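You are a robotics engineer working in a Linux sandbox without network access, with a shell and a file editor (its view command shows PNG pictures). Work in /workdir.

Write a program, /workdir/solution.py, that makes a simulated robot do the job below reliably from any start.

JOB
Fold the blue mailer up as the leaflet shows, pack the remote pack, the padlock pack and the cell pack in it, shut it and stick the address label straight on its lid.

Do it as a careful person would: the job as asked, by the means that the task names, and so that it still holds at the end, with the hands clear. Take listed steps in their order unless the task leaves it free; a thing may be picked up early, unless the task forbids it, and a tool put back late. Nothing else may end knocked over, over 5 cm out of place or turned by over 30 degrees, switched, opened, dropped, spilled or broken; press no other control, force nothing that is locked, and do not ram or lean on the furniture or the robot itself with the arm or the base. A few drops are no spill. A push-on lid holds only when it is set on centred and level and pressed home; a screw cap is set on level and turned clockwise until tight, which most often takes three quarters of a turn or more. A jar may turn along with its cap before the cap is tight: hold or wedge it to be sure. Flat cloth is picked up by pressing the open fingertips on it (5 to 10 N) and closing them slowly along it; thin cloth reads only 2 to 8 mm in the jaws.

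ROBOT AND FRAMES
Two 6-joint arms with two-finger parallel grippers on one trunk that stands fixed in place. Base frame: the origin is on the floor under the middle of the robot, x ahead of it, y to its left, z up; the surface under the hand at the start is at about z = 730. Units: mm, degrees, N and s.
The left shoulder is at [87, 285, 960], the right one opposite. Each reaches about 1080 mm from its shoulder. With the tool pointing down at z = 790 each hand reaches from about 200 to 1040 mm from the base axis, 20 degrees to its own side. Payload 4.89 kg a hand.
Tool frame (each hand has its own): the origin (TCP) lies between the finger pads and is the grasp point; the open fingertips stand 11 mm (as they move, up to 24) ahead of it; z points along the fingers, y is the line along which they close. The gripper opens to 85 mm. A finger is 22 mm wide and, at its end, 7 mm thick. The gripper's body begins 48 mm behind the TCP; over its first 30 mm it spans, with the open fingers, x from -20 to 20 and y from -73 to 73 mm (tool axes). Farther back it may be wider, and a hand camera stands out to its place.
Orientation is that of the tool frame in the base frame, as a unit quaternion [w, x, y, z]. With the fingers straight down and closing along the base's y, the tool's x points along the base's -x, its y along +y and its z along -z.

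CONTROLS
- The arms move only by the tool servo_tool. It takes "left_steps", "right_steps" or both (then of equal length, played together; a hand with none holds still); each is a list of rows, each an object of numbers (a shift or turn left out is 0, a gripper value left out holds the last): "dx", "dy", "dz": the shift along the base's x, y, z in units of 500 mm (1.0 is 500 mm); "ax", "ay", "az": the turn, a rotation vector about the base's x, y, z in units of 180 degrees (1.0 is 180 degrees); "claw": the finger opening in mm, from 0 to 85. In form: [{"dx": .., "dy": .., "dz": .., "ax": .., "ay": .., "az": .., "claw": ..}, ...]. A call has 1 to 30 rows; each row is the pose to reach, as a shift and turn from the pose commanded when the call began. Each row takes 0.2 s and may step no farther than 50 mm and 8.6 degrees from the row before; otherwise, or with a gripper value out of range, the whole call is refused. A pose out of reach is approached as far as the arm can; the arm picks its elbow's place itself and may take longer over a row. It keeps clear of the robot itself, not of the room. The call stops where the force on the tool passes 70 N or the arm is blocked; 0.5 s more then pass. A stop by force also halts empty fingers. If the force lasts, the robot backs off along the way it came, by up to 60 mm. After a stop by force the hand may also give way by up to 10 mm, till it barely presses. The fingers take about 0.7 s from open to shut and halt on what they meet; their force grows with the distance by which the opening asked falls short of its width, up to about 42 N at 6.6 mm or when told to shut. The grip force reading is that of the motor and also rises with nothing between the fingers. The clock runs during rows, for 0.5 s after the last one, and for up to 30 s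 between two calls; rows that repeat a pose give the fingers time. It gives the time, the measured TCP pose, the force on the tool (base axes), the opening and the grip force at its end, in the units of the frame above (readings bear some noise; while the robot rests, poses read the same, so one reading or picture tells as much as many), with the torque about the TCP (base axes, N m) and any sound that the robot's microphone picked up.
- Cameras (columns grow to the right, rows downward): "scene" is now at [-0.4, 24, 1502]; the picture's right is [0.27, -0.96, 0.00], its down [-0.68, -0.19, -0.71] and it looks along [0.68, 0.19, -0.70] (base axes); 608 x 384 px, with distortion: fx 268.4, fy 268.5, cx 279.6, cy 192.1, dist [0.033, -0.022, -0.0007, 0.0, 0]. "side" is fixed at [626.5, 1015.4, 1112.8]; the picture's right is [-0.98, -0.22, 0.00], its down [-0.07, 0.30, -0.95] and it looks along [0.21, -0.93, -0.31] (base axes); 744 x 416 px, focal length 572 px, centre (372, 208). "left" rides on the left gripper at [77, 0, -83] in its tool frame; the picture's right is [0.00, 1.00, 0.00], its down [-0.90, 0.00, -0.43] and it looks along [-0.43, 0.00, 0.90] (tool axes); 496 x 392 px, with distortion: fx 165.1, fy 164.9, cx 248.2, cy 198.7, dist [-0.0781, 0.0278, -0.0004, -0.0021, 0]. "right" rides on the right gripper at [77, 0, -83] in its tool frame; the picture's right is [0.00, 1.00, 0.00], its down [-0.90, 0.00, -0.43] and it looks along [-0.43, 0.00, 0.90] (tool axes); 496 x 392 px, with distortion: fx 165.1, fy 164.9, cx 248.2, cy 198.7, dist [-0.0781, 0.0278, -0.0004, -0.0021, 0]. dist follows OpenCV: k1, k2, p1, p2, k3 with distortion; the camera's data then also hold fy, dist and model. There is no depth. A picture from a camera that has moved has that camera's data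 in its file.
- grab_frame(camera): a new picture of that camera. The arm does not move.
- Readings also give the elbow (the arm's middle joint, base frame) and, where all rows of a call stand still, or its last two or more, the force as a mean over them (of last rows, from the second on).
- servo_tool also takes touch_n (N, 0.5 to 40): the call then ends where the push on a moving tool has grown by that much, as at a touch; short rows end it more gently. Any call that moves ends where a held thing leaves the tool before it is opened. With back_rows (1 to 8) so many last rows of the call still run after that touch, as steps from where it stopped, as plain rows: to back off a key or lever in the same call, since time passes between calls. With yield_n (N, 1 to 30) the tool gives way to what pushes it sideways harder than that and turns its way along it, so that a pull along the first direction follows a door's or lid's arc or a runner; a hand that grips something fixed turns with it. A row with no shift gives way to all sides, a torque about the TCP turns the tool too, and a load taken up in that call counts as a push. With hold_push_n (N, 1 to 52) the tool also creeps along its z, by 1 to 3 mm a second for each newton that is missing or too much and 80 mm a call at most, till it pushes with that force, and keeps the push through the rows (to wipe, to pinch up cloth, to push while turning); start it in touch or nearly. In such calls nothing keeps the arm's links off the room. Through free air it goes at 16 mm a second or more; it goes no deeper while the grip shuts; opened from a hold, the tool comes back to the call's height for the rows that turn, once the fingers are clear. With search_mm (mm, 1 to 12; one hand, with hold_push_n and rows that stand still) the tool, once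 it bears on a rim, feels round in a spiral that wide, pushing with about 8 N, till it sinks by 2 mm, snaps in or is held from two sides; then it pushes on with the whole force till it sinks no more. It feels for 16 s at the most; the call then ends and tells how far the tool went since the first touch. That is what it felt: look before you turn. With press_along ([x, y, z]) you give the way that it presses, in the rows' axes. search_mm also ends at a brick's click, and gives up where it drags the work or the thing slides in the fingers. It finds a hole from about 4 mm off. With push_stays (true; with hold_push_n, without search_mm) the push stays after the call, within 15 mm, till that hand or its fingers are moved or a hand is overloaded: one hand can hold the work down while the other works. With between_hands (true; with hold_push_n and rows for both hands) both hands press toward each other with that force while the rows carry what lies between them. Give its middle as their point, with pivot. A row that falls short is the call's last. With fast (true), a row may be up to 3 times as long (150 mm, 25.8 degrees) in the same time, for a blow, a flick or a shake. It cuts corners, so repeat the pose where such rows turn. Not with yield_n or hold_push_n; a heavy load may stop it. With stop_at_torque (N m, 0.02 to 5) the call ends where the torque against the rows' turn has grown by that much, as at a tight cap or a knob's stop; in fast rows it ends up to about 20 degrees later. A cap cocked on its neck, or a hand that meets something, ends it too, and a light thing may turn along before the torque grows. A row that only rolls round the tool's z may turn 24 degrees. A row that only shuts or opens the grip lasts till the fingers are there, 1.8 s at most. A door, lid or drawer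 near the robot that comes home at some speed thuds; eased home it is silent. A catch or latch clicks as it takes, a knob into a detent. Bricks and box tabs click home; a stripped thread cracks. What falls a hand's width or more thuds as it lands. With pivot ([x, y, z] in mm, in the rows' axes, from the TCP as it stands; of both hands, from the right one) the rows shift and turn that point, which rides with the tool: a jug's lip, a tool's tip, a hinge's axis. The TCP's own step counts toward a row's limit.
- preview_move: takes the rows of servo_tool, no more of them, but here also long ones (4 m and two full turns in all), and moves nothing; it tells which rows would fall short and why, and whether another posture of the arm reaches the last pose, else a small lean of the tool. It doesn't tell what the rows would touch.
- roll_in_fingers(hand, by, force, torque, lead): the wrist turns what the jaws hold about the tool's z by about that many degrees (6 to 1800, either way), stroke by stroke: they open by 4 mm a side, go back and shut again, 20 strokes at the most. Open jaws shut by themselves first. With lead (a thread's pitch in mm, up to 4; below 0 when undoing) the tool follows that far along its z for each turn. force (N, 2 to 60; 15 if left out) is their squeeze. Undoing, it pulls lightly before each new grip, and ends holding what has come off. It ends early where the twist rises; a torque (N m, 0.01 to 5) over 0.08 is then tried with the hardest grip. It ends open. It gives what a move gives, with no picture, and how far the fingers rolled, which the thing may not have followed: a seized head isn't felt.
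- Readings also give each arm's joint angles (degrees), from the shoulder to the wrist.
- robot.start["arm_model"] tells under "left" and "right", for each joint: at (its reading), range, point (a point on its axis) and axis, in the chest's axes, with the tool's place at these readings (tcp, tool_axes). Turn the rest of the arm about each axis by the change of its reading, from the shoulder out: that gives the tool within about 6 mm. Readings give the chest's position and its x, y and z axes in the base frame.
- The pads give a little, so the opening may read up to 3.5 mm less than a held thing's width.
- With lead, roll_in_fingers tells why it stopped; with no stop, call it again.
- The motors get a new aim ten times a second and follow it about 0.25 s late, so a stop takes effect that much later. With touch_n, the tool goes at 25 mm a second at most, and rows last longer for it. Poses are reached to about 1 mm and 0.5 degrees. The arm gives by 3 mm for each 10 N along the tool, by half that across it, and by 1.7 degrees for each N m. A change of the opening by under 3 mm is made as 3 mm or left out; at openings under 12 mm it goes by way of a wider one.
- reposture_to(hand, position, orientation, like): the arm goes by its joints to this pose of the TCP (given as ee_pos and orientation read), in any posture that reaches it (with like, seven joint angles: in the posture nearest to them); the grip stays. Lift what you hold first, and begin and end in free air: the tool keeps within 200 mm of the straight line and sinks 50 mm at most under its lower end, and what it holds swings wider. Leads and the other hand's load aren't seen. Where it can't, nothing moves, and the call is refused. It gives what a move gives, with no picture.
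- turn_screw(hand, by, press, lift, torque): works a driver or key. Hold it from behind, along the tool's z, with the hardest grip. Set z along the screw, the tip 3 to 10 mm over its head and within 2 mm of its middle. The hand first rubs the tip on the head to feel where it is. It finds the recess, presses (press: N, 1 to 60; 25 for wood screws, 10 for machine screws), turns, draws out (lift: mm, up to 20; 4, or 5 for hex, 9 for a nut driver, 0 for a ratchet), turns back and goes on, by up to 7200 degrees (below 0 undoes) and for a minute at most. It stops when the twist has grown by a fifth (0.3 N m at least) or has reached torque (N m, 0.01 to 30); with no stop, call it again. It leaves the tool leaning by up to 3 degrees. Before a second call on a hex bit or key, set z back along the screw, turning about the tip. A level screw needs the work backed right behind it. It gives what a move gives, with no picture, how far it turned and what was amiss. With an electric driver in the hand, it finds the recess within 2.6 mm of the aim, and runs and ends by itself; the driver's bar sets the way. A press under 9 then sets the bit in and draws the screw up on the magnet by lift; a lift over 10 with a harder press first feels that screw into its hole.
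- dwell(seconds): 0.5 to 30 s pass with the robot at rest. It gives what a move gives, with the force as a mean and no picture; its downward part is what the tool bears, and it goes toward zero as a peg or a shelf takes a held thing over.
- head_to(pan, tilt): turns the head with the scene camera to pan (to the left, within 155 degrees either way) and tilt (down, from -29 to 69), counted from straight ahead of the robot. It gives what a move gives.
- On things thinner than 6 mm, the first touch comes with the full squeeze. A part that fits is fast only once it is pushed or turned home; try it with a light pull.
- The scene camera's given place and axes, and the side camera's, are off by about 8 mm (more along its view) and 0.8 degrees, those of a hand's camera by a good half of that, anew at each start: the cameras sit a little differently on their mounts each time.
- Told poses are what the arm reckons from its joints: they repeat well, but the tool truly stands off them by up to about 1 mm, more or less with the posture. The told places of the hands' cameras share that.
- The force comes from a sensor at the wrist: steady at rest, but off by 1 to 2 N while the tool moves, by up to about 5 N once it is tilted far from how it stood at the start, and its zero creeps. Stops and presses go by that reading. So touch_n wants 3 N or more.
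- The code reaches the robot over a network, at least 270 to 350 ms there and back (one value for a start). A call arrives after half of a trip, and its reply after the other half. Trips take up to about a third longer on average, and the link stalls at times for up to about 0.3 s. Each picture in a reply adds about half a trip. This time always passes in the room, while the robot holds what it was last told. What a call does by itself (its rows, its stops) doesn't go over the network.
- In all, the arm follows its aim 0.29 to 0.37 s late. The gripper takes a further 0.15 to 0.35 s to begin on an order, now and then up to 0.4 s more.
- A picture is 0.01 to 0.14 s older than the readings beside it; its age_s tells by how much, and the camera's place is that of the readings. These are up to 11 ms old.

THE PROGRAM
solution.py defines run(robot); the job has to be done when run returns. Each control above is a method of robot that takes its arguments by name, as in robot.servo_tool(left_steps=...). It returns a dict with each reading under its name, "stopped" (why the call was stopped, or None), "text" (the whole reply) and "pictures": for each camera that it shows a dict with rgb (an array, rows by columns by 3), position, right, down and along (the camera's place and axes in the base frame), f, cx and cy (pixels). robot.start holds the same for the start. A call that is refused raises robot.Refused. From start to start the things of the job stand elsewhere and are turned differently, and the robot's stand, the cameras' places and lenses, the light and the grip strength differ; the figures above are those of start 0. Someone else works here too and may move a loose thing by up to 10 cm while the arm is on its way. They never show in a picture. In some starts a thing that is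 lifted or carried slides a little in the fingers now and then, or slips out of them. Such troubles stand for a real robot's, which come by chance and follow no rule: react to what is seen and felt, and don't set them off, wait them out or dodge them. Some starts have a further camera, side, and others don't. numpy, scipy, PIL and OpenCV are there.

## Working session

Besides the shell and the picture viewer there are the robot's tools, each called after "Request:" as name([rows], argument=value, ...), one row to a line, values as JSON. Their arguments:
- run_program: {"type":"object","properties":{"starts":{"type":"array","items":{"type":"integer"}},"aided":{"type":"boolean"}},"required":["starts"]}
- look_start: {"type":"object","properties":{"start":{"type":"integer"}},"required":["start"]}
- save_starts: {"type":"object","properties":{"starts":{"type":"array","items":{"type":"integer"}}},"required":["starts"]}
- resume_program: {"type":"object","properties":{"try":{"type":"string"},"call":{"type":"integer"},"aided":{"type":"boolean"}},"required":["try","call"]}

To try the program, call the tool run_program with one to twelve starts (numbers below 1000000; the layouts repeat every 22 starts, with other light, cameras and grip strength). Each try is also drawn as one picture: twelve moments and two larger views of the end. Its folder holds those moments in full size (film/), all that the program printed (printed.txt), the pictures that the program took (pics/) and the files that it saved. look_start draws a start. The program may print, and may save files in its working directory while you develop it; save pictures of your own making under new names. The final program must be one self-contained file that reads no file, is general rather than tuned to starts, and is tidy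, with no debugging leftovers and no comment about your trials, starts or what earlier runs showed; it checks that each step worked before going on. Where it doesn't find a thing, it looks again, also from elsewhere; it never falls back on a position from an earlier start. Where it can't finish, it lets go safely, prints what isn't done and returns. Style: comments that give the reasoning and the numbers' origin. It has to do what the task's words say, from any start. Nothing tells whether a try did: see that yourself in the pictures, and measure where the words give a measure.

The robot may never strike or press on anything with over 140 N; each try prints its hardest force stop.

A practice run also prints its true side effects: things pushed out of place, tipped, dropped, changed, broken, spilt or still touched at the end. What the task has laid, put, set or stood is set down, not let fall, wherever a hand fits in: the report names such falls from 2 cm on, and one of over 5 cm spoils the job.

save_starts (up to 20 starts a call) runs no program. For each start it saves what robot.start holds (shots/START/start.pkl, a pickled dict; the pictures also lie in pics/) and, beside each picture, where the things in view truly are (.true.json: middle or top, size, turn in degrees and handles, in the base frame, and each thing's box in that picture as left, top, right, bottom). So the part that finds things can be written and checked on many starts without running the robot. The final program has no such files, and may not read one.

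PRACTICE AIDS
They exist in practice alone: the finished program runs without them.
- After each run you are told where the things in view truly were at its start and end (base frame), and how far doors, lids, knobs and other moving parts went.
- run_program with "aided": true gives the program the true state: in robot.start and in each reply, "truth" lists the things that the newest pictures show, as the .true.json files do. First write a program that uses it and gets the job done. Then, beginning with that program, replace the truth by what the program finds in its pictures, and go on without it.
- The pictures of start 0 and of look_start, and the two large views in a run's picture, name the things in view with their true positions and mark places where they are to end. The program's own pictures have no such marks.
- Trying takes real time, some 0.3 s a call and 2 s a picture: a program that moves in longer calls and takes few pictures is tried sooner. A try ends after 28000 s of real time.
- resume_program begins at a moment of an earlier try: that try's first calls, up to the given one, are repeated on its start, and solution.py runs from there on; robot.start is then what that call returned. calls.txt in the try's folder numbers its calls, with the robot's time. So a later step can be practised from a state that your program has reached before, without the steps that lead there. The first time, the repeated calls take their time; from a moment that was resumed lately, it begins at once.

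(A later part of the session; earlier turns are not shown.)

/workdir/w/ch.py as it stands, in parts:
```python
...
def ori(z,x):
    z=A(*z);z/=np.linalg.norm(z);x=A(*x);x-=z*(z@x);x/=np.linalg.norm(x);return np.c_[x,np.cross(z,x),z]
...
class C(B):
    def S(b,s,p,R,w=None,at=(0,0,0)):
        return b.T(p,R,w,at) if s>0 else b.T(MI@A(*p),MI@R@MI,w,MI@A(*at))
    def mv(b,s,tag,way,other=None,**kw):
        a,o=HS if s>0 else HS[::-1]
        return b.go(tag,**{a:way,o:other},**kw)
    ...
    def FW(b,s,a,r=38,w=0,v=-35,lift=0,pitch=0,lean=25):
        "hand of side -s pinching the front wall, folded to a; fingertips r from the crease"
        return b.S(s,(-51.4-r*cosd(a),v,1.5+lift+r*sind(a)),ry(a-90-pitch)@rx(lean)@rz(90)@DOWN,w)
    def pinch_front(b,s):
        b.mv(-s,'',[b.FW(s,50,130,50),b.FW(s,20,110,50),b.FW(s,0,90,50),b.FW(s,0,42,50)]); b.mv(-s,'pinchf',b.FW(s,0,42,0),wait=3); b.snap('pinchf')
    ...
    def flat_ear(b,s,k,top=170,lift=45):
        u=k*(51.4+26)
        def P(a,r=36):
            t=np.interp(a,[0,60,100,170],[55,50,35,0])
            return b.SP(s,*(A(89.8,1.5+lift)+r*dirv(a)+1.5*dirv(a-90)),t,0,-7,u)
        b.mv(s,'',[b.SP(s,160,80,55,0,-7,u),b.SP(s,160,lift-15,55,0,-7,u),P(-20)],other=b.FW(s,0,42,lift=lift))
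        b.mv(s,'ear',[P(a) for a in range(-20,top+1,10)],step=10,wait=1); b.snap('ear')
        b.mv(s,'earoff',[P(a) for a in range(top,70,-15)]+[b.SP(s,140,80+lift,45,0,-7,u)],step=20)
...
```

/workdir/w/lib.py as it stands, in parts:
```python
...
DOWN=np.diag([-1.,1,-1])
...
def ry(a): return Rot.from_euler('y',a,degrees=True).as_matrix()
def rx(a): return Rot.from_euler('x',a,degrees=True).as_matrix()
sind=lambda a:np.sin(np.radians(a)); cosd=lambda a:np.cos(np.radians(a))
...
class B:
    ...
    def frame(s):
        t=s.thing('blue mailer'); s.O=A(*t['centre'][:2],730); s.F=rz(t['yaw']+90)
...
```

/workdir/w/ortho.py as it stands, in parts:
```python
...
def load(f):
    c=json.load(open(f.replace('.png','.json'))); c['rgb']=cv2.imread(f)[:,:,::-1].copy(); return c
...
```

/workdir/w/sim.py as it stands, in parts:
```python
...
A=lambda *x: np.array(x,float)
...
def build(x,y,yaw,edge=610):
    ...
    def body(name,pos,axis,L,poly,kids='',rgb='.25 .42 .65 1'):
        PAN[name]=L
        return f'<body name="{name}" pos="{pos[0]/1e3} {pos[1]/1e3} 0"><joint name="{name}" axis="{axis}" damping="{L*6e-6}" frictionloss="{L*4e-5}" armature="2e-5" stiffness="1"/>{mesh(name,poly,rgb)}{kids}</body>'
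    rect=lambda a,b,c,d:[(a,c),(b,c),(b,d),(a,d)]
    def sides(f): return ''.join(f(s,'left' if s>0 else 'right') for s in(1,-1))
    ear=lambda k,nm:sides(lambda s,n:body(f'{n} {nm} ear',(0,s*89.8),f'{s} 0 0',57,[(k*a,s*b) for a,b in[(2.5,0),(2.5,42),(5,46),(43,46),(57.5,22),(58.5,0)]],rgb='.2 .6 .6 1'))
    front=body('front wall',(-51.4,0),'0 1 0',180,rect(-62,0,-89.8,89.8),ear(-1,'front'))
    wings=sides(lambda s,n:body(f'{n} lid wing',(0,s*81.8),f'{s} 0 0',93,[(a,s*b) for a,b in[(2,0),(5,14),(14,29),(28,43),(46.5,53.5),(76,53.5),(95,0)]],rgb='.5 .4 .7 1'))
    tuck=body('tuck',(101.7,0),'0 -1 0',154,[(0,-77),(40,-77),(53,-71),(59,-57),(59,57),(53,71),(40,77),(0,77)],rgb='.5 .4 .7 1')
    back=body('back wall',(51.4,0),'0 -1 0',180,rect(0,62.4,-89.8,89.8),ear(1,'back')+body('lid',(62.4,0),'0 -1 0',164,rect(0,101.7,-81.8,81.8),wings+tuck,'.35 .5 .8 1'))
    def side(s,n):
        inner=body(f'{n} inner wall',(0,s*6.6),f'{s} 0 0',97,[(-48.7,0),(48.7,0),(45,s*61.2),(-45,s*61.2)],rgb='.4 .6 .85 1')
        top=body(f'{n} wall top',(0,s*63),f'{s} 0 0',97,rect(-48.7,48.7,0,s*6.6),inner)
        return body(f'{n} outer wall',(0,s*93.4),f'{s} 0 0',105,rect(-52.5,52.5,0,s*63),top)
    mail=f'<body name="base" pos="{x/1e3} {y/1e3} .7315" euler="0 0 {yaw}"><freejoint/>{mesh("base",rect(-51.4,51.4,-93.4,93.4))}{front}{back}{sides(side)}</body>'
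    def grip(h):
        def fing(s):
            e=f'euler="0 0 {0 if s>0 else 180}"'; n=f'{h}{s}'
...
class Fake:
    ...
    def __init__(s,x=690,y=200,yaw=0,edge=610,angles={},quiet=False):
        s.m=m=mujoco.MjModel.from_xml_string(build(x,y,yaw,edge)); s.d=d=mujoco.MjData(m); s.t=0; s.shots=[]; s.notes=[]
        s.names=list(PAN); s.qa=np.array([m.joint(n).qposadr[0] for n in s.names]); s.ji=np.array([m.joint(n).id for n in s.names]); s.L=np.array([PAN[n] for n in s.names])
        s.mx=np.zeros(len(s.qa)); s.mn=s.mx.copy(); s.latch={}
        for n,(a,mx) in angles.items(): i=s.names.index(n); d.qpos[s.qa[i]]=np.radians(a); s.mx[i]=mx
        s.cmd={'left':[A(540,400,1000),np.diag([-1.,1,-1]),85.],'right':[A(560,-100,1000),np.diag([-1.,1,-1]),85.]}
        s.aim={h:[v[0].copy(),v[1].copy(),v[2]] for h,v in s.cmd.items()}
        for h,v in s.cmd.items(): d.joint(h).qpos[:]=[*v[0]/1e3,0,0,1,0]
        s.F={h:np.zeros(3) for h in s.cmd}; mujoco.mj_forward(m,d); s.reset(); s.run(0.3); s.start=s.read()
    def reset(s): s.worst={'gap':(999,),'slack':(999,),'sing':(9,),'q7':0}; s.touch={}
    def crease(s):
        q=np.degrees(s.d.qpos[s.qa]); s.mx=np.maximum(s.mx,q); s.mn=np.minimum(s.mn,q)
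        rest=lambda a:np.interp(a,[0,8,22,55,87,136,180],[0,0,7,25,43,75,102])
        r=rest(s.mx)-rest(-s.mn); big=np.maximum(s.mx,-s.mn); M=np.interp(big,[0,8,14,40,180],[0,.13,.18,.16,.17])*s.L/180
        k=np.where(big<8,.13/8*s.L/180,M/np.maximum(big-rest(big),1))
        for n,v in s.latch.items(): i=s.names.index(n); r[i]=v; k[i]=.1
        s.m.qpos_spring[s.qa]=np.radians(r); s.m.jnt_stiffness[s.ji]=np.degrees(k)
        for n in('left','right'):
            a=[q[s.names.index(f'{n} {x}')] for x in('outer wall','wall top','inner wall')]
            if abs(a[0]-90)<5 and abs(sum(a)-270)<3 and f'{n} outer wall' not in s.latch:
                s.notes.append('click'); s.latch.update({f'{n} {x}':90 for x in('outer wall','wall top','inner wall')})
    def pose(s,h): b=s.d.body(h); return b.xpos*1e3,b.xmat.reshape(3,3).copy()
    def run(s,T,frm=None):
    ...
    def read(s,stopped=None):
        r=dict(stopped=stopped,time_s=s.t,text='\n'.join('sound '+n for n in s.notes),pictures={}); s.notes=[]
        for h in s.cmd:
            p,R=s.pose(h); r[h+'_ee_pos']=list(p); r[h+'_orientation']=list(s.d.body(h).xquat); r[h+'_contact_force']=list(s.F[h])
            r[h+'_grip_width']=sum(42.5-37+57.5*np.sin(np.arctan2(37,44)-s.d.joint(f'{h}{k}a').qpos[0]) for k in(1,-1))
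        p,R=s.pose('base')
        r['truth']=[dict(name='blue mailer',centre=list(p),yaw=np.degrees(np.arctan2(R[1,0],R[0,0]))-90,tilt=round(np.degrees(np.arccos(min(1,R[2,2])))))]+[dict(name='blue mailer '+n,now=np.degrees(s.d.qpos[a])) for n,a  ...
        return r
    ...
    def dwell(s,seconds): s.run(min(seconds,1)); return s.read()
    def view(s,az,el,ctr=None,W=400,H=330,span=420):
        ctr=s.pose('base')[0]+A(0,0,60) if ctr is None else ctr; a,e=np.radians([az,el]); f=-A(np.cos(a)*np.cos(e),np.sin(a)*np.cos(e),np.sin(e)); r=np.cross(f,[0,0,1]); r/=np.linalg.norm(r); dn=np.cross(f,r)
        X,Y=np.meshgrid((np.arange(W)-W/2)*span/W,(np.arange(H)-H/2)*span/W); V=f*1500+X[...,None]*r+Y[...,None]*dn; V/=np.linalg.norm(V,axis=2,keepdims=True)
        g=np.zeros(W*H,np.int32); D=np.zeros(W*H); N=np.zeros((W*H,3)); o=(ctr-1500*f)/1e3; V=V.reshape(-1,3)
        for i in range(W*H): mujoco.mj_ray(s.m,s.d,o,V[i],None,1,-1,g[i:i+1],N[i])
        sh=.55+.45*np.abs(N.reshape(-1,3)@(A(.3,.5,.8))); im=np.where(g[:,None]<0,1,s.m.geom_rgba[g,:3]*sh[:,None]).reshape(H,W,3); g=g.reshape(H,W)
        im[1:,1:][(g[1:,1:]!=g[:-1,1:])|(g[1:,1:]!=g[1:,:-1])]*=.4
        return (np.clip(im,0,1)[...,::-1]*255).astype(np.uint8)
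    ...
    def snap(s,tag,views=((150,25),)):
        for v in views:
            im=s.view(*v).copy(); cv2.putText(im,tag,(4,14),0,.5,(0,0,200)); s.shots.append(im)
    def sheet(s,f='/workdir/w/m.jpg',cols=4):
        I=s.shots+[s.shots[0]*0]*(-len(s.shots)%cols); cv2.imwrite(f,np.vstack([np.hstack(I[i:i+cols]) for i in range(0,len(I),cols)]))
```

View /workdir/w/lay.png

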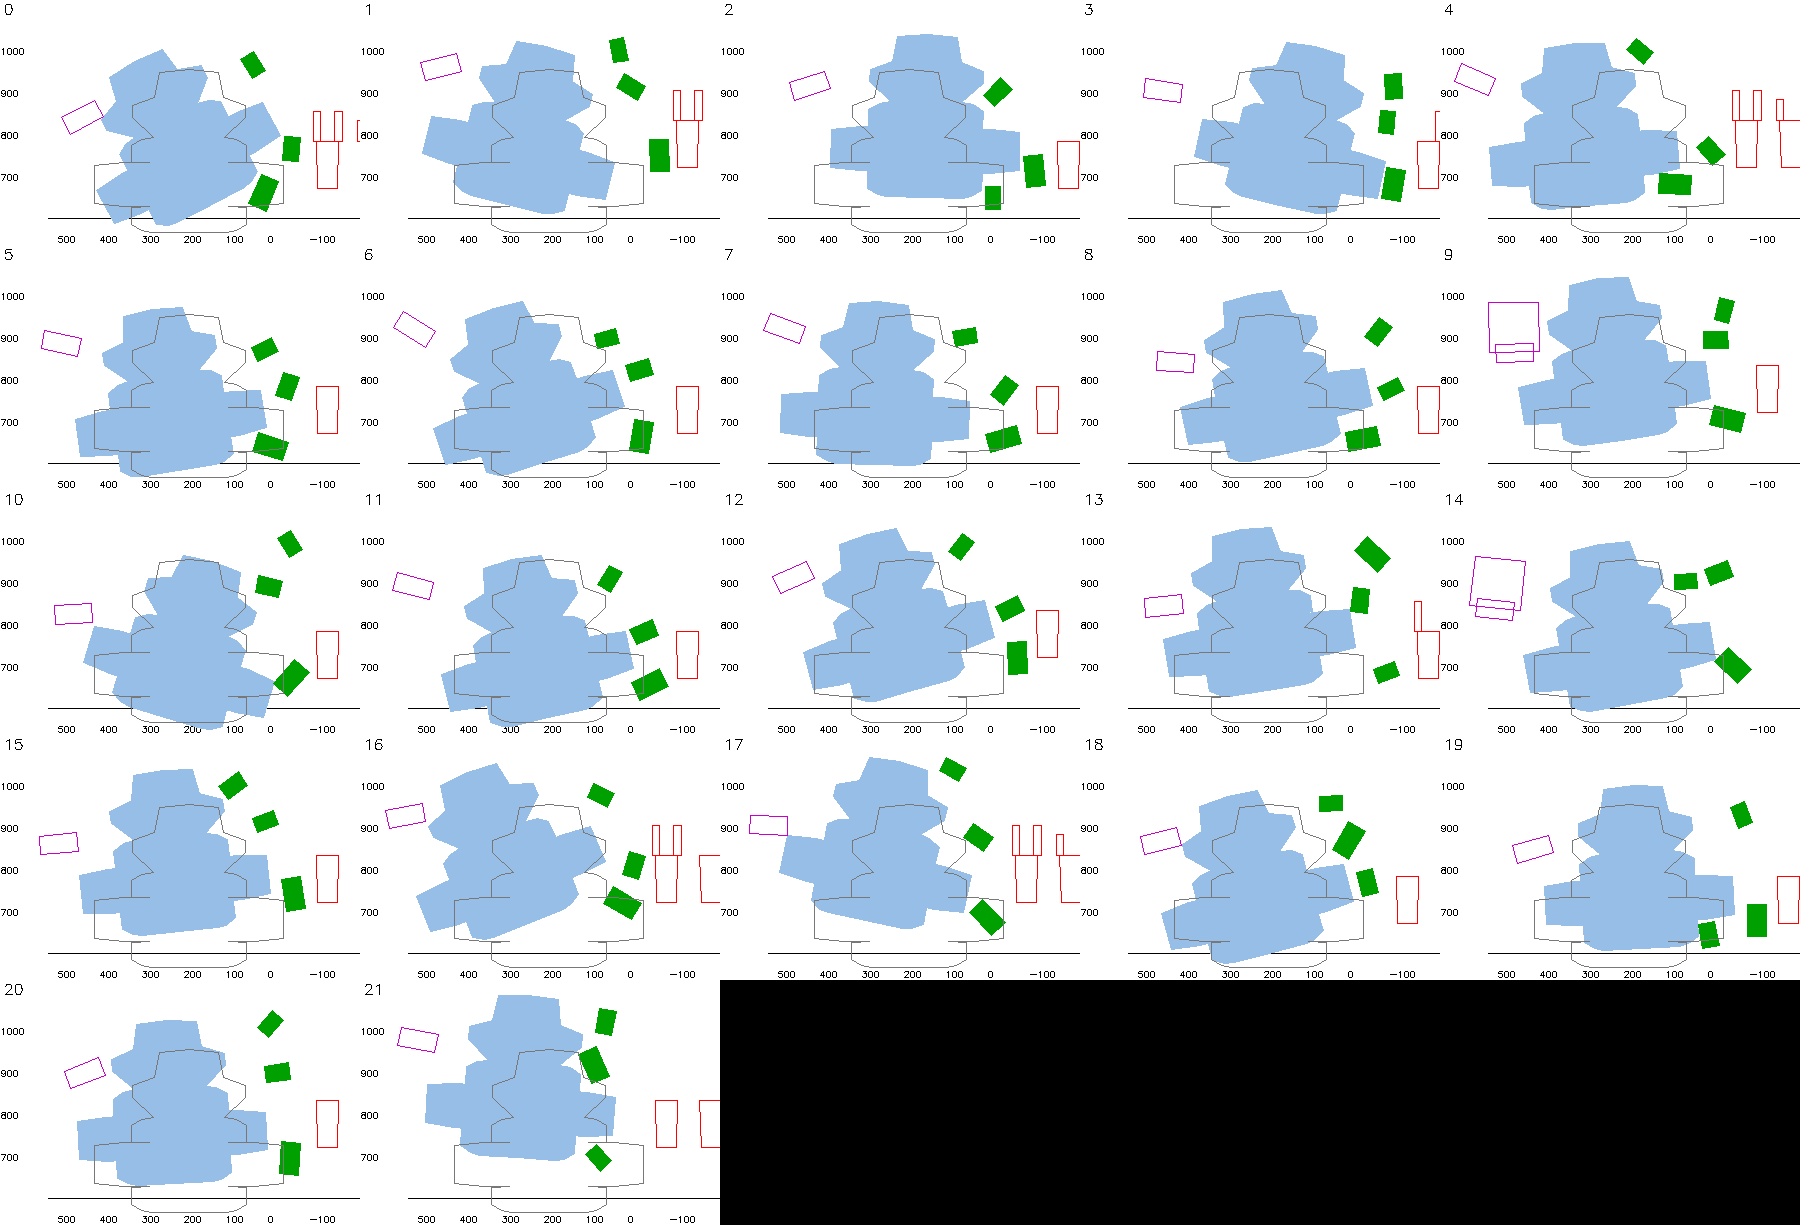

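```bash
cd /workdir/w; python3 - <<'E'
import json,glob,numpy as np,collections
D=collections.defaultdict(list)
for n in range(22):
    T={}
    for f in glob.glob(f'../shots/{n}/pics/*.true.json'):
        d=json.load(open(f)); d=d if isinstance(d,list) else d['things']
        for t in d: T[t['name']]=t
    m=T['blue mailer']; a=np.radians(m['yaw']+90); R=np.array([[np.cos(a),-np.sin(a)],[np.sin(a),np.cos(a)]])
    for k,t in T.items():
        if 'pivot' in t:
            f=lambda p:(np.array(p[:2])-m['centre'][:2])@R
            D[k].append(np.r_[f(t['pivot']),f(t['centre']),f(t['handles'][0]) if 'handles' in t else (0,0),t['shut_open']])
for k,v in sorted(D.items()): print(k,len(v),np.round(np.mean(v,0),1))
E
grep -l tuck ../runs/*/printed.txt ../runs/*/calls.txt ../runs/*/pics/*.json 2>/dev/null | head
```

```text
blue mailer back wall 6 [51.4 -0.1 83.4 -0.2  0.   0.  90.   0. ]
blue mailer front wall 19 [-51.4   0.1 -82.6   0.1   0.    0.   90.    0. ]
blue mailer left back ear 12 [ 84.   89.6  81.7 112.3  78.  129.1  90.    0. ]
blue mailer left front ear 21 [-83.7  90.  -81.4 112.7 -77.6 129.6  90.    0. ]
blue mailer left inner wall 19 [2.000e-01 1.630e+02 3.000e-01 1.938e+02 5.000e-01 2.172e+02 9.000e+01
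 0.000e+00]
blue mailer left lid wing 4 [163.1  81.8 164.5 104.7 174.4 127.6  90.    0. ]
blue mailer left outer wall 20 [  0.   93.4   0.2 125.    0.    0.   90.    0. ]
blue mailer left wall top 20 [1.000e-01 1.564e+02 2.000e-01 1.599e+02 0.000e+00 0.000e+00 9.000e+01
 0.000e+00]
blue mailer lid 1 [113.8   0.2 164.6   0.4   0.    0.   90.    0. ]
blue mailer right front ear 17 [ -84.   -89.7  -81.7 -112.3  -77.9 -129.3   90.     0. ]
blue mailer right inner wall 12 [-2.000e-01 -1.628e+02 -3.000e-01 -1.936e+02 -5.000e-01 -2.171e+02
  9.000e+01  0.000e+00]
blue mailer right outer wall 3 [-1.000e-01 -9.350e+01 -4.000e-01 -1.249e+02  0.000e+00  0.000e+00
  9.000e+01  0.000e+00]
blue mailer right wall top 6 [  -0.5 -156.3   -0.6 -159.9    0.     0.    90.     0. ]
```

```bash
cd /workdir/w
python3 - <<'E'
import re
s=open('sim.py').read()
s=s.replace('''armature="2e-5" stiffness="1"/>''','''armature="2e-5" stiffness="1" {'range="-100 100" solreflimit=".003 1" solimplimit=".99 .999 .001"' if 'top' in name else ''}/>''')
s=s.replace("tuck=body('tuck',(101.7,0)","tuck=body('tuck',(99,0)").replace("rect(0,101.7,-81.8,81.8)","rect(0,100.5,-81.8,81.8)")
s=s.replace("if abs(a[0]-90)<5 and abs(sum(a)-270)<3 and","if abs(a[0]-90)<5 and abs(sum(a)-270)<4 and")
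s=s.replace("""    def pose(s,h):""","""        for n in('front wall','back wall'):
            if n not in s.latch and 'right outer wall' in s.latch and q[s.names.index(n)]>88.5 and (n!='front wall' or s.free): s.notes.append('click'); s.latch[n]=89
        s.free=getattr(s,'free',0) or ('right outer wall' in s.latch and q[s.names.index('front wall')]<86)
    def pose(s,h):""")
s=s.replace("s.latch={}\n","s.latch={}; s.free=0\n")
s=s.replace("    def view(s,","""    def save(s,b,f):
        import pickle; pickle.dump((s.d.qpos.copy(),s.mx,s.mn,s.latch,s.free,s.cmd,s.aim,{k:v for k,v in b.__dict__.items() if k!='r'}),open(f,'wb'))
    def load(s,b,f):
        import pickle; s.d.qpos[:],s.mx,s.mn,s.latch,s.free,s.cmd,s.aim,D=pickle.load(open(f,'rb')); b.__dict__.update(D); mujoco.mj_forward(s.m,s.d); s.run(.2); s.reset()
    def view(s,""")
open('sim.py','w').write(s)
E
cat > ch2.py <<'E'
from ch import *
def E(a,r): return 93.4+r*cosd(a)+1.5*sind(a),1.0+r*sind(a)-1.5*cosd(a)
class D(C):
    def back_wall(b,s,top=140):
        "hand s gets a finger under the wing, the other hand changes from pinch to press, hand s folds the back wall"
        def P(a,v=118,r=122,dz=0,t=55):
            R=ry(-np.interp(a,[0,90,140],[0,-10,0]))@rx(-t)@DOWN
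            # pushing corner: top of the finger at first, its robot-side edge later
            k=np.interp(a,[0,50,90],[0,1,1])
            return b.S(s,(51.4+r*cosd(a)+1.5*sind(a),v,1.5+r*sind(a)-1.5*cosd(a)+dz),R,0,(11*k,np.interp(a,[0,90,140],[-7,0,7]),0))
        b.mv(s,'',[P(0,165,dz=90),P(0,160,dz=14)],other=b.FW(s,0,42,lift=50),step=30); b.snap('w0')
        b.mv(s,'under',P(0,112,dz=14))
        b.mv(s,'lower',[P(8,112),P(10,112)],other=[b.FW(s,0,42,lift=10),b.FW(s,0,42)],step=15,wait=1); b.snap('w1')
        b.mv(-s,'',[b.FW(s,0,42,40)],wait=2)
        H=lambda z,u=0:b.S(s,(u,-25,z),ry(-50)@DOWN,50,(11,0,0))
        b.mv(-s,'',[b.FW(s,0,85,40),b.FW(s,25,110,50),H(50,-40),H(10)]); b.mv(-s,'hold',H(-3),step=5,wait=1); b.snap('hold')
        b.mv(s,'b90',[P(a,112) for a in range(10,91,10)],step=25); b.snap('b90')
        b.mv(s,'btop',[P(a,112) for a in range(90,top+1,10)],step=25,wait=1); b.snap('btop')
        b.mv(s,'boff',[P(a,112) for a in range(top,49,-15)]+[P(50,165)],step=40)
    def round(b,s,tag,k,a,h,v0,A1,A2,over,el=35,yw=15,base=(51.4,1.5)):
        "push a flap round; its parent stands at angle a (k=+1 back, -1 front), hinge at v0, h up the parent"
        e1=A(0,1,0); e3=A(k*cosd(a),0,sind(a)); e2=A(-k*sind(a),0,cosd(a)); O=A(k*base[0],v0,base[1])+h*e3
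        d=-cosd(el)*(cosd(yw)*e1+sind(yw)*e2)-sind(el)*e3; R=ori(d,(-1,0,0))
        Q=lambda x,y,up=0:b.S(s,O+x*e1+y*e2+A(0,0,up),R,0)
        arc=lambda a0,a1:[Q(A1*cosd(t)+2,A2*sind(t)) for t in range(a0,a1,15 if a1>a0 else -15)]
        b.mv(s,'',[Q(85,-35,25),Q(A1,-32)]); b.snap(tag+'0')
        b.mv(s,tag+'90',[Q(A1+2,-15)]+arc(0,91),step=12); b.snap(tag+'90')
        b.mv(s,tag,arc(105,151)+[Q(-A1+4,15-over)],step=10,wait=1); b.snap(tag)
        b.mv(s,tag+'off',[Q(-A1+4,A2),Q(-10,A2+8),Q(40,A2+8),Q(70,A2+8,25)],step=30)
E
cat > t2.py <<'E'
from ch2 import *; from sim import *
r=Fake(y=230); b=D(r); b.frame(); s=-1
V=((215,25),)
b.snap=lambda t,cam=None:r.snap(t,V)
b.pinch_front(s); b.flat_ear(s,-1); r.shots=[]; b.back_wall(s); r.save(b,'/dev/null') if 0 else None
del b.snap; r.save(b,'s1.pk'); b.snap=lambda t,cam=None:r.snap(t,V)
b.round(s,'ear',1,72,30,89.8,34,28,12)
r.sheet()
E
time python3 t2.py
```

```text
#2 pinchf L(-93,35,1)F(0,0,0)w3 R(-130,-330,259)F(0,0,0)w85 M(0,0,2)y-0  frontwall~Lpad:3
#4 ear L(-93,35,46)F(0,0,-2)w3 R(-77,-62,55)F(0,0,2)w-0 M(0,1,42)y1 t4 RfE=167 f=-4 frontwall~Lpad:7 Rfrontear~Rpad:2
#5 earoff L(-93,35,46)F(0,0,-1)w3 R(-77,-145,120)F(0,0,0)w-0 M(0,1,43)y1 t4 RfE=94 f=-4 frontwall~Lpad:7 Rfrontear~Rpad:2
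#7 under L(-93,35,51)F(0,0,-1)w3 R(173,-116,8)F(0,0,0)w0 M(1,2,48)y1 t4 RfE=94 f=-4 frontwall~Lpad:7
#8 lower L(-93,35,2)F(0,0,0)w3 R(174,-116,16)F(0,0,-1)w-0 M(1,3,7)y2 t6 RfE=94 RlidW=4 b=3 f=5 frontwall~Lpad:7 Rlidwing~Rpad:1
#11 hold L(7,25,12)F(7,1,30)w50 R(174,-116,16)F(0,-1,-2)w-0 M(3,5,2)y3 RfE=94 RlidW=11 b=8 lid=3 Rlidwing~Rpad:2 base~Lpad:9
#12 b90 L(6,25,11)F(5,1,29)w50 R(64,-112,122)F(0,0,0)w0 M(2,5,2)y3 RfE=94 RlidW=18 b=2 base~Lpad:9 Rlidwing~Rpad:2
#13 btop L(6,25,11)F(3,0,29)w51 R(-30,-108,87)F(0,0,0)w0 M(2,5,2)y3 RfE=94 RlidW=18 b=2 base~Lpad:8
#14 boff L(6,25,11)F(2,0,28)w51 R(142,-167,90)F(0,0,0)w-0 M(2,5,2)y3 RfE=94 RlidW=18 b=2 base~Lpad:7
#16 ear90 L(5,25,11)F(1,0,28)w51 R(34,-92,39)F(0,0,0)w0 M(2,5,2)y3 RfE=94 RlidW=18 b=2 base~Lpad:7
#17 ear L(5,25,11)F(1,0,28)w51 R(58,-60,31)F(0,0,0)w0 M(2,5,2)y3 RfE=94 RlidW=18 b=2 base~Lpad:7
#18 earoff L(5,25,11)F(1,0,28)w51 R(26,-160,66)F(0,0,0)w-0 M(2,5,2)y3 RfE=94 RlidW=18 b=2 base~Lpad:7
real	0m9.229s
user	0m9.146s
sys	0m0.146s
```

```bash
cd /workdir/w; python3 - <<'E'
s=open('ch2.py').read()
i=s.index('    def back_wall'); j=s.index('    def round')
s=s[:i]+'''    def back_wall(b,s,top=137,r=180):
        "hand s gets a finger under the tuck, the other hand changes from pinch to press, hand s folds the back wall"
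        R=ori((sind(20)*sind(60),-cosd(20)*sind(60),-cosd(60)),(0,0,1))
        Q=lambda u,v,z:b.S(s,(u,v,z),R,0)
        P=lambda a,v=52:Q(51.4+r*cosd(a)+12*sind(a),v,1.5+r*sind(a)-12*cosd(a))
        b.mv(s,'',[Q(200,150,90),Q(222,100,50),Q(225,100,13)],other=b.FW(s,0,42,lift=40,pitch=3),step=40); b.snap('w0')
        b.mv(s,'under',Q(232,52,13))
        b.mv(-s,'lower',[b.FW(s,0,42,lift=10,pitch=3),b.FW(s,0,42,lift=-1,pitch=4)],step=15,wait=1); b.snap('w1')
        b.mv(-s,'',[b.FW(s,0,42,40)],wait=2)
        H=lambda z,u=5:b.S(s,(u,-5,z),ry(-50)@DOWN,60,(11,0,0))
        b.mv(-s,'',[b.FW(s,0,85,40),b.FW(s,25,110,50),H(50,-40),H(16)]); b.mv(-s,'hold',H(0),step=5,wait=1); b.snap('hold')
        b.mv(s,'b90',[P(a) for a in range(10,91,10)],step=35); b.snap('b90')
        b.mv(s,'btop',[P(a) for a in range(100,top,10)]+[P(top)],step=35,wait=1); b.snap('btop')
        b.mv(s,'boff',[P(a) for a in range(top-15,49,-15)]+[P(50,165)],step=48)
'''+s[j:]
open('ch2.py','w').write(s)
E
time python3 t2.py
```

```text
#2 pinchf L(-93,35,1)F(0,0,0)w3 R(-130,-330,259)F(0,0,0)w85 M(0,0,2)y-0  frontwall~Lpad:3
#4 ear L(-93,35,46)F(0,0,-2)w3 R(-77,-62,55)F(0,0,2)w-0 M(0,1,42)y1 t4 RfE=167 f=-4 frontwall~Lpad:7 Rfrontear~Rpad:2
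#5 earoff L(-93,35,46)F(0,0,-1)w3 R(-77,-145,120)F(0,0,0)w-0 M(0,1,43)y1 t4 RfE=94 f=-4 frontwall~Lpad:7 Rfrontear~Rpad:2
#7 under L(-93,35,41)F(0,0,-1)w3 R(232,-52,13)F(0,0,0)w-0 M(4,16,40)y9 t4 RfE=94 b=-3 f=-6 lid=-2 slack11r frontwall~Lpad:8 Rlidwing~Rcpl:1
#8 lower L(-93,35,1)F(0,0,0)w3 R(232,-52,13)F(0,0,0)w-0 M(5,16,4)y9 t1 RfE=94 f=-3 slack11r frontwall~Lpad:6
#11 hold L(12,5,11)F(3,0,15)w60 R(232,-52,13)F(0,0,0)w-0 M(5,16,1)y9 RfE=94 slack11r base~Lpad:4
#12 b90 L(12,5,11)F(2,0,14)w60 R(63,-52,181)F(0,0,0)w-0 M(5,16,1)y9 RfE=94 slack13r q7=150 base~Lpad:4
#13 btop L(11,5,11)F(2,0,14)w60 R(-72,-52,133)F(0,0,0)w0 M(5,16,1)y9 RfE=94 gap23('leftbody', 'right-1pad') q7=154 base~Lpad:4
#14 boff L(11,5,11)F(1,0,14)w60 R(176,-165,132)F(0,0,0)w-0 M(5,16,1)y9 RfE=94 q7=153 base~Lpad:4
#16 ear90 L(11,5,11)F(0,0,14)w60 R(34,-92,39)F(0,0,0)w0 M(5,16,1)y9 RfE=94 base~Lpad:3
#17 ear L(11,5,11)F(0,0,14)w60 R(58,-60,31)F(0,0,0)w0 M(5,16,1)y9 RfE=94 base~Lpad:3
#18 earoff L(11,5,11)F(0,0,14)w60 R(26,-160,66)F(0,0,0)w-0 M(5,16,1)y9 RfE=94 gap29('left-1pad', 'right1pad') base~Lpad:3
real	0m12.190s
user	0m12.327s
sys	0m0.065s
```

```bash
cd /workdir/w; python3 - <<'E'
s=open('ch2.py').read()
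i=s.index('    def back_wall'); j=s.index('    def round')
s=s[:i]+'''    def back_wall(b,s,top=134,r=120):
        "hand s gets a finger under the wing, the other hand changes from pinch to press, hand s folds the back wall"
        R=ori((0,-sind(62),-cosd(62)),(0,0,1))
        Q=lambda u,v,z:b.S(s,(u,v,z),R,0)
        P=lambda a,v=60:Q(51.4+r*cosd(a)+11*sind(a),v,1.5+r*sind(a)-11*cosd(a))
        b.mv(s,'',[Q(150,170,90),Q(175,160,45),Q(175,155,13)],other=b.FW(s,0,42,lift=40,pitch=3),step=40); b.snap('w0')
        b.mv(s,'under',Q(175,118,13))
        b.mv(-s,'lower',[b.FW(s,0,42,lift=10,pitch=3),b.FW(s,0,42,lift=-1,pitch=4)],step=15,wait=1); b.snap('w1')
        b.mv(-s,'',[b.FW(s,0,42,40)],wait=2)
        H=lambda z,u=5:b.S(s,(u,-5,z),ry(-50)@DOWN,60,(11,0,0))
        b.mv(-s,'',[b.FW(s,0,85,40),b.FW(s,25,110,50),H(50,-40),H(18)]); b.mv(-s,'hold',H(0),step=5,wait=1); b.snap('hold')
        b.mv(s,'deep',Q(175,60,13),step=20); b.snap('deep')
        b.mv(s,'b90',[P(a) for a in range(10,91,10)],step=35); b.snap('b90')
        b.mv(s,'btop',[P(a) for a in range(100,top,10)]+[P(top)],step=35,wait=1); b.snap('btop')
        b.mv(s,'boff',[P(a) for a in range(top-15,49,-15)]+[P(45,165)],step=48)
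'''+s[j:]
open('ch2.py','w').write(s)
E
time python3 t2.py
```

```text
#2 pinchf L(-93,35,1)F(0,0,0)w3 R(-130,-330,259)F(0,0,0)w85 M(0,0,2)y-0  frontwall~Lpad:3
#4 ear L(-93,35,46)F(0,0,-2)w3 R(-77,-62,55)F(0,0,2)w-0 M(0,1,42)y1 t4 RfE=167 f=-4 frontwall~Lpad:7 Rfrontear~Rpad:2
#5 earoff L(-93,35,46)F(0,0,-1)w3 R(-77,-145,120)F(0,0,0)w-0 M(0,1,43)y1 t4 RfE=94 f=-4 frontwall~Lpad:7 Rfrontear~Rpad:2
#7 under L(-93,35,41)F(0,0,-1)w3 R(175,-118,13)F(0,0,0)w0 M(1,2,43)y1 t1 RfE=94 f=-4 frontwall~Lpad:7
#8 lower L(-93,35,1)F(0,0,0)w3 R(175,-118,13)F(0,0,0)w-0 M(0,2,9)y1 t6 RfE=94 RlidW=3 f=2 frontwall~Lpad:4 Rlidwing~Rpad:1
#11 hold L(12,5,11)F(3,1,15)w60 R(175,-118,13)F(0,-1,-1)w0 M(0,3,2)y2 RfE=94 RlidW=10 b=9 lid=4 Rlidwing~Rpad:1 base~Lpad:4
#12 deep L(10,6,11)F(-6,4,12)w60 R(176,-62,13)F(5,-7,0)w-1 M(-5,12,1)y9 RfE=94 RlidW=29 b=5 lid=6 slack26r base~Lpad:20 Rlidwing~Rfol:8 Rlidwing~Rpad:5 frontwall~Lcam:10
#13 b90 L(11,6,12)F(0,4,14)w60 R(63,-61,122)F(2,-5,0)w-0 M(-2,18,2)y14 RfE=94 RlidW=32 b=92 lid=6 slack29r base~Lpad:11 frontwall~Lcam:7 Rlidwing~Rfol:6 Rlidwing~Rpad:5
#14 btop L(8,5,12)F(-17,-2,5)w61 R(-20,-62,102)F(25,1,34)w-4 M(-3,17,2)y10 LbE=-8 RbE=-8 RfE=94 RlidW=14 b=132 lid=4 base~Lpad:24 frontwall~Lcam:9 Rlidwing~Rfol:2 Rlidwing~Rpad:2 lid~Rpad:48 Lbody~lid:13
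#15 boff L(10,5,11)F(-3,0,13)w60 R(144,-165,79)F(0,0,0)w-0 M(-2,17,2)y10 RfE=94 RlidW=14 b=71 lid=17 base~Lpad:4 lid~Rpad:1 Rlidwing~Rfol:7 Rlidwing~Rcpl:6
#17 ear90 L(11,5,11)F(-1,0,13)w60 R(34,-92,39)F(0,0,0)w0 M(-2,17,2)y10 RfE=94 RlidW=14 b=71 lid=17 base~Lpad:5
#18 ear L(11,5,11)F(0,0,14)w60 R(58,-60,31)F(0,0,0)w0 M(-2,17,2)y10 RfE=94 RlidW=14 b=71 lid=17 base~Lpad:3
#19 earoff L(11,5,11)F(0,0,14)w60 R(26,-160,66)F(0,0,0)w-0 M(-2,17,2)y10 RfE=94 RlidW=14 b=71 lid=17 gap29('left-1pad', 'right1pad') base~Lpad:3
real	0m10.655s
user	0m10.750s
sys	0m0.094s
```

View /workdir/w/m.jpg

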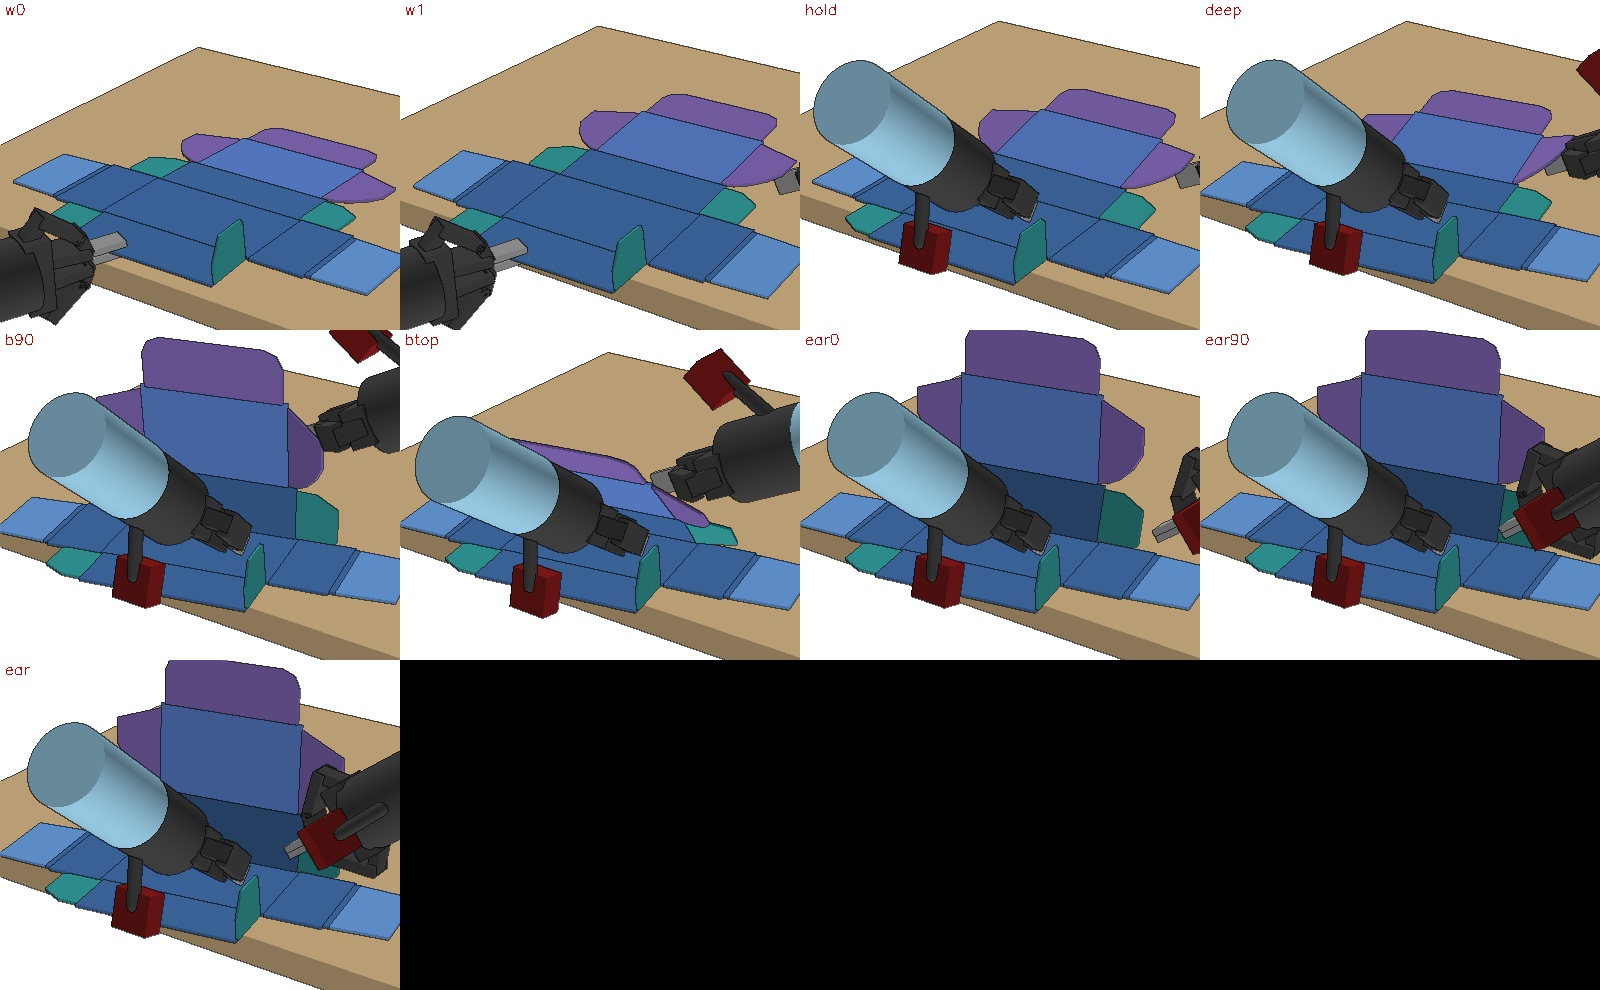

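```bash
cd /workdir/w; python3 - <<'E'
s=open('ch2.py').read()
i=s.index('    def back_wall'); j=s.index('    def round')
s=s[:i]+'''    def swing(b,s,top=105,rest=50):
        R=ori((0,-sind(52),-cosd(52)),(0,0,1)); H=lambda z,u=135,v=62:b.S(s,(u,v,z),R,0,(-11,0,0))
        def G(a):
            r=102.8+42+2*sind(min(a,90))
            return b.S(s,(51.4-r*cosd(a),-35,1.5+r*sind(a)),ry(a-90)@rx(25)@rz(90)@DOWN,0)
        b.mv(s,'',[H(90,100,110),H(25),H(8)]); b.mv(s,'press',H(1.5),step=4,wait=1); b.snap('press')
        b.mv(-s,'swing',[G(a) for a in list(range(0,top,7))+[top]],step=25,wait=1); b.snap('swing')
        b.mv(-s,'ease',[G(a) for a in list(range(top,rest,-7))+[rest]],step=25)
        b.mv(s,'',[H(20,135,80),H(50,135,185),H(90,120,200)])
        b.mv(-s,'lay',[G(a) for a in list(range(rest,0,-7))+[0]],step=25); b.snap('lay')
    def front_up(b,s,a0=0):
        b.mv(-s,'front',[b.FW(s,a,42) for a in range(a0,91,7)]+[b.FW(s,91,42)])
    def under3(b,s,u=-15):
        P=lambda v,z,t,u=u:b.SP(s,v,z,t,0,-7,u)
        b.mv(s,'lifted',[P(200,120,55),P(250,70,55),P(245,13,55)],other=[b.FW(s,80,42,lift=15),b.FW(s,65,42,lift=40),b.FW(s,60,42,lift=45)],step=30); b.snap('lifted')
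        b.mv(s,'under',P(205,13,55))
        b.mv(s,'lower',[P(*E(10,112),55)],other=[b.FW(s,70,42,lift=20),b.FW(s,80,42),b.FW(s,91,42)],step=15,wait=1)
        b.mv(s,'up',[P(*E(a,112),50,u=u*(90-a)/70) for a in range(20,91,5)],step=12,wait=1); b.snap('up')
    def roll3(b,s):
        def I(x,r=45):
            t=min(x*.85,95); return A(93.4,64.5)+6.6*dirv(90+t)+r*dirv(90+x)+1.5*dirv(x)
        def two(x,z1,r=45):
            p=I(x,r); d=p-A(94.9,z1); return b.SP(s,*p,np.degrees(np.arctan2(d[1],-d[0])),np.linalg.norm(d),-np.linalg.norm(d)/2)
        b.mv(s,'open',[b.SP(s,*I(0),52,w,-w/2-7) for w in(10,20,30,40,50,60,68)],wait=1)
        b.mv(s,'x50',[b.SP(s,*I(x),52,68,-34-7*(x<40)) for x in (10,20,30,40,50)],step=10)
        b.mv(s,'two',[two(60,42)],wait=1); b.snap('two')
        b.mv(s,'x135',[two(x,z) for x,z in((70,43),(80,43),(90,43),(100,42),(110,40),(120,37),(135,33))],step=6,astep=5,wait=1); b.snap('x135')
        b.mv(s,'down',b.SP(s,95-17,9,0,34),step=8,wait=1)
        for w in (28,22,16,10,0): b.mv(s,f'w{w}',b.SP(s,95-max(w,9.6)/2,9,0,w),wait=2)
        b.snap('shut',cam='side')
        b.mv(s,'open',b.SP(s,90.1,9,0,30),wait=2)
        b.mv(s,'away',b.SP(s,90.1,85,0,30))
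        b.mv(s,'',b.SP(s,88,72,0,0),wait=3); b.mv(s,'top',b.SP(s,88,60,0,0),step=4,wait=1); b.mv(s,'off',b.SP(s,88,85,0,0))
'''+s[j:]
open('ch2.py','w').write(s)
E
cat > t2.py <<'E'
from ch2 import *; from sim import *
r=Fake(y=230); b=D(r); b.frame(); s=-1
V=((235,25),)
b.snap=lambda t,cam=None:r.snap(t,V)
b.pinch_front(s); r.shots=[]; b.swing(s); b.front_up(s)
sn=b.snap; del b.snap; r.save(b,'s1.pk'); b.snap=sn
b.round(s,'bear',1,60,30,89.8,34,28,12)
b.round(s,'fear',-1,90,30,89.8,34,28,2)
b.under3(s); b.roll3(s)
r.sheet()
E
time python3 t2.py
```

```text
#2 pinchf L(-93,35,1)F(0,0,0)w3 R(-130,-330,259)F(0,0,0)w85 M(0,0,2)y-0  frontwall~Lpad:3
#4 press L(-93,35,2)F(0,0,1)w3 R(135,-55,12)F(0,1,7)w-0 M(0,0,2)y-0  frontwall~Lpad:5 lid~Rpad:2
#5 swing L(89,35,144)F(-1,-2,2)w3 R(135,-56,12)F(1,0,7)w-0 M(65,0,54)y179 t104 b=102 lid=2 frontwall~Lpad:7 lid~Rpad:4
#6 ease L(-42,35,113)F(1,-1,-1)w3 R(135,-56,12)F(0,0,7)w-0 M(18,0,43)y0 t49 b=47 lid=2 frontwall~Lpad:7 lid~Rpad:2
#8 lay L(-93,35,2)F(0,0,0)w3 R(120,-193,99)F(0,0,0)w0 M(0,0,2)y0 b=48 frontwall~Lpad:6
#9 front L(-50,35,44)F(1,0,2)w3 R(120,-193,99)F(0,0,0)w0 M(0,0,2)y-0 t1 b=48 f=90 frontwall~Lpad:11
#11 bear90 L(-51,36,44)F(-1,2,1)w3 R(42,-92,42)F(1,-2,0)w-0 M(0,0,3)y0 t1 RbE=98 b=59 f=90 frontwall~Lpad:10 Rbackear~Rpad:3
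#12 bear L(-50,35,44)F(1,1,2)w3 R(64,-60,29)F(-1,-1,1)w-0 M(1,1,2)y0 t1 RbE=163 b=29 f=89 frontwall~Lpad:10 Rbackear~Rpad:3
#13 bearoff L(-51,35,44)F(0,0,2)w3 R(35,-160,70)F(0,0,0)w-0 M(0,0,2)y-0 t1 RbE=92 b=48 f=90 frontwall~Lpad:10 Rbackear~Rpad:2
#15 fear90 L(-50,35,44)F(0,2,1)w3 R(-23,-92,32)F(0,-1,0)w-0 M(1,1,3)y0 t1 RbE=92 RfE=97 b=48 f=89 frontwall~Lpad:11 Rfrontear~Rpad:2
#16 fear L(-51,35,44)F(-2,1,1)w3 R(-38,-60,32)F(2,-1,0)w-0 M(0,0,3)y-0 t1 RbE=92 RfE=178 b=48 f=89 frontwall~Lpad:11 Rfrontear~Rpad:3
#17 fearoff L(-51,35,44)F(0,0,1)w3 R(-15,-160,56)F(0,0,0)w-0 M(0,0,3)y-0 t1 RbE=92 RfE=100 b=48 f=89 frontwall~Lpad:7 Rfrontear~Rpad:1
#18 lifted L(-72,35,83)F(0,0,0)w3 R(-15,-249,7)F(0,0,0)w0 M(-7,0,25)y0 t27 RbE=92 RfE=101 b=46 f=34 frontwall~Lpad:7
#19 under L(-72,35,83)F(0,0,0)w3 R(-15,-209,7)F(0,0,0)w-0 M(-7,1,25)y0 t27 RbE=92 RfE=101 b=46 f=33 frontwall~Lpad:6
#20 lower L(-51,35,44)F(0,1,2)w3 R(-15,-208,13)F(0,0,-1)w-0 M(0,0,3)y-0 t1 RI=4 RO=8 RT=5 RbE=92 RfE=101 b=48 f=89 frontwall~Lpad:9 Rinnerwall~Rpad:1
#21 up L(-50,35,44)F(1,1,2)w3 R(0,-100,108)F(0,-1,0)w-0 M(1,1,3)y0 t2 RI=4 RO=86 RT=5 RbE=92 RfE=101 b=48 f=89 frontwall~Lpad:9 Rinnerwall~Rpad:1
#22 open L(-50,35,44)F(0,1,1)w3 R(0,-120,84)F(0,-1,0)w68 M(1,1,3)y0 t2 RI=4 RO=86 RT=5 RbE=92 RfE=101 b=48 f=89 frontwall~Lpad:9 Rinnerwall~Rpad:1
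#23 x50 L(-50,35,44)F(1,2,1)w3 R(0,-77,73)F(0,-1,1)w68 M(1,1,3)y0 t2 RI=10 RO=91 RT=39 RbE=92 RfE=101 b=48 f=89 frontwall~Lpad:10 Rinnerwall~Rpad:2
#24 two L(-50,35,44)F(1,1,1)w3 R(0,-73,68)F(0,-1,1)w68 M(1,1,3)y0 t2 RI=10 RO=91 RT=49 RbE=92 RfE=101 b=48 f=89 frontwall~Lpad:10 Rinnerwall~Rpad:2
#25 x135 L(-50,35,43)F(0,0,0)w3 R(0,-74,34)F(0,0,2)w41 M(1,1,3)y0 t2 RI=65 RO=89 RT=73 RbE=90 RfE=101 b=49 f=89 frontwall~Lpad:10 Rinnerwall~Rpad:2 Routerwall~Rpad:2
#26 down L(-50,35,44)F(1,0,1)w3 R(0,-78,9)F(0,0,1)w34 M(1,1,3)y-0 t2 RI=86 RO=89 RT=71 RbE=89 RfE=94 b=49 f=89 frontwall~Lpad:7 Routerwall~Rpad:5 Rinnerwall~Rpad:2 Routerwall~Rlink:2
#27 w28 L(-51,35,44)F(0,0,1)w3 R(0,-81,9)F(0,0,0)w28 M(0,1,3)y-0 t2 RI=93 RO=88 RT=70 RbE=88 RfE=90 b=49 f=89 frontwall~Lpad:9 Routerwall~Rpad:1 Rinnerwall~Rpad:2
#28 w22 L(-51,35,44)F(0,-1,1)w3 R(0,-84,9)F(0,1,0)w22 M(0,1,3)y-0 t2 RI=99 RO=89 RT=70 RbE=89 RfE=90 b=49 f=89 frontwall~Lpad:9 Rinnerwall~Rpad:2 Routerwall~Rpad:0
#29 w16 L(-51,35,44)F(0,-2,1)w3 R(0,-87,9)F(0,2,0)w16 M(0,1,3)y-0 t2 RI=104 RO=89 RT=70 RbE=89 RfE=89 b=50 f=89 frontwall~Lpad:9 Rinnerwall~Rpad:2
#30 w10 L(-51,35,44)F(0,-2,2)w3 R(0,-90,9)F(0,2,0)w10 |sound click M(0,1,3)y-0 t2 RI=91 RO=90 RT=89 RbE=89 RfE=89 b=51 f=89 frontwall~Lpad:6 Rinnerwall~Rpad:2
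#31 w0 L(-51,35,44)F(0,-2,1)w3 R(0,-90,9)F(0,1,1)w9 M(0,1,3)y-0 t2 RI=91 RO=90 RT=90 RbE=89 RfE=89 b=52 f=89 frontwall~Lpad:8 Routerwall~Rpad:18 Rinnerwall~Rpad:17
#32 open L(-51,35,44)F(0,0,1)w3 R(0,-90,9)F(0,0,0)w30 M(0,1,3)y-0 t2 RI=90 RO=90 RT=90 RbE=89 RfE=90 b=54 f=89 frontwall~Lpad:6
#33 away L(-51,35,44)F(0,0,1)w3 R(0,-90,85)F(0,0,0)w30 M(0,1,3)y-0 t2 RI=90 RO=90 RT=90 RbE=89 RfE=90 b=54 f=88 frontwall~Lpad:6
#35 top L(-50,35,43)F(3,-1,-2)w3 R(-1,-88,66)F(-4,0,19)w-0 M(1,1,4)y0 t1 RI=90 RO=91 RT=90 RbE=90 RfE=90 b=55 f=90 frontwall~Lpad:12 Rwalltop~Rpad:7
#36 off L(-51,35,44)F(0,0,1)w3 R(0,-88,85)F(0,0,0)w-0 M(0,1,3)y-0 t2 RI=90 RO=90 RT=90 RbE=89 RfE=90 b=55 f=88 frontwall~Lpad:6
real	0m19.374s
user	0m19.230s
sys	0m0.142s
```

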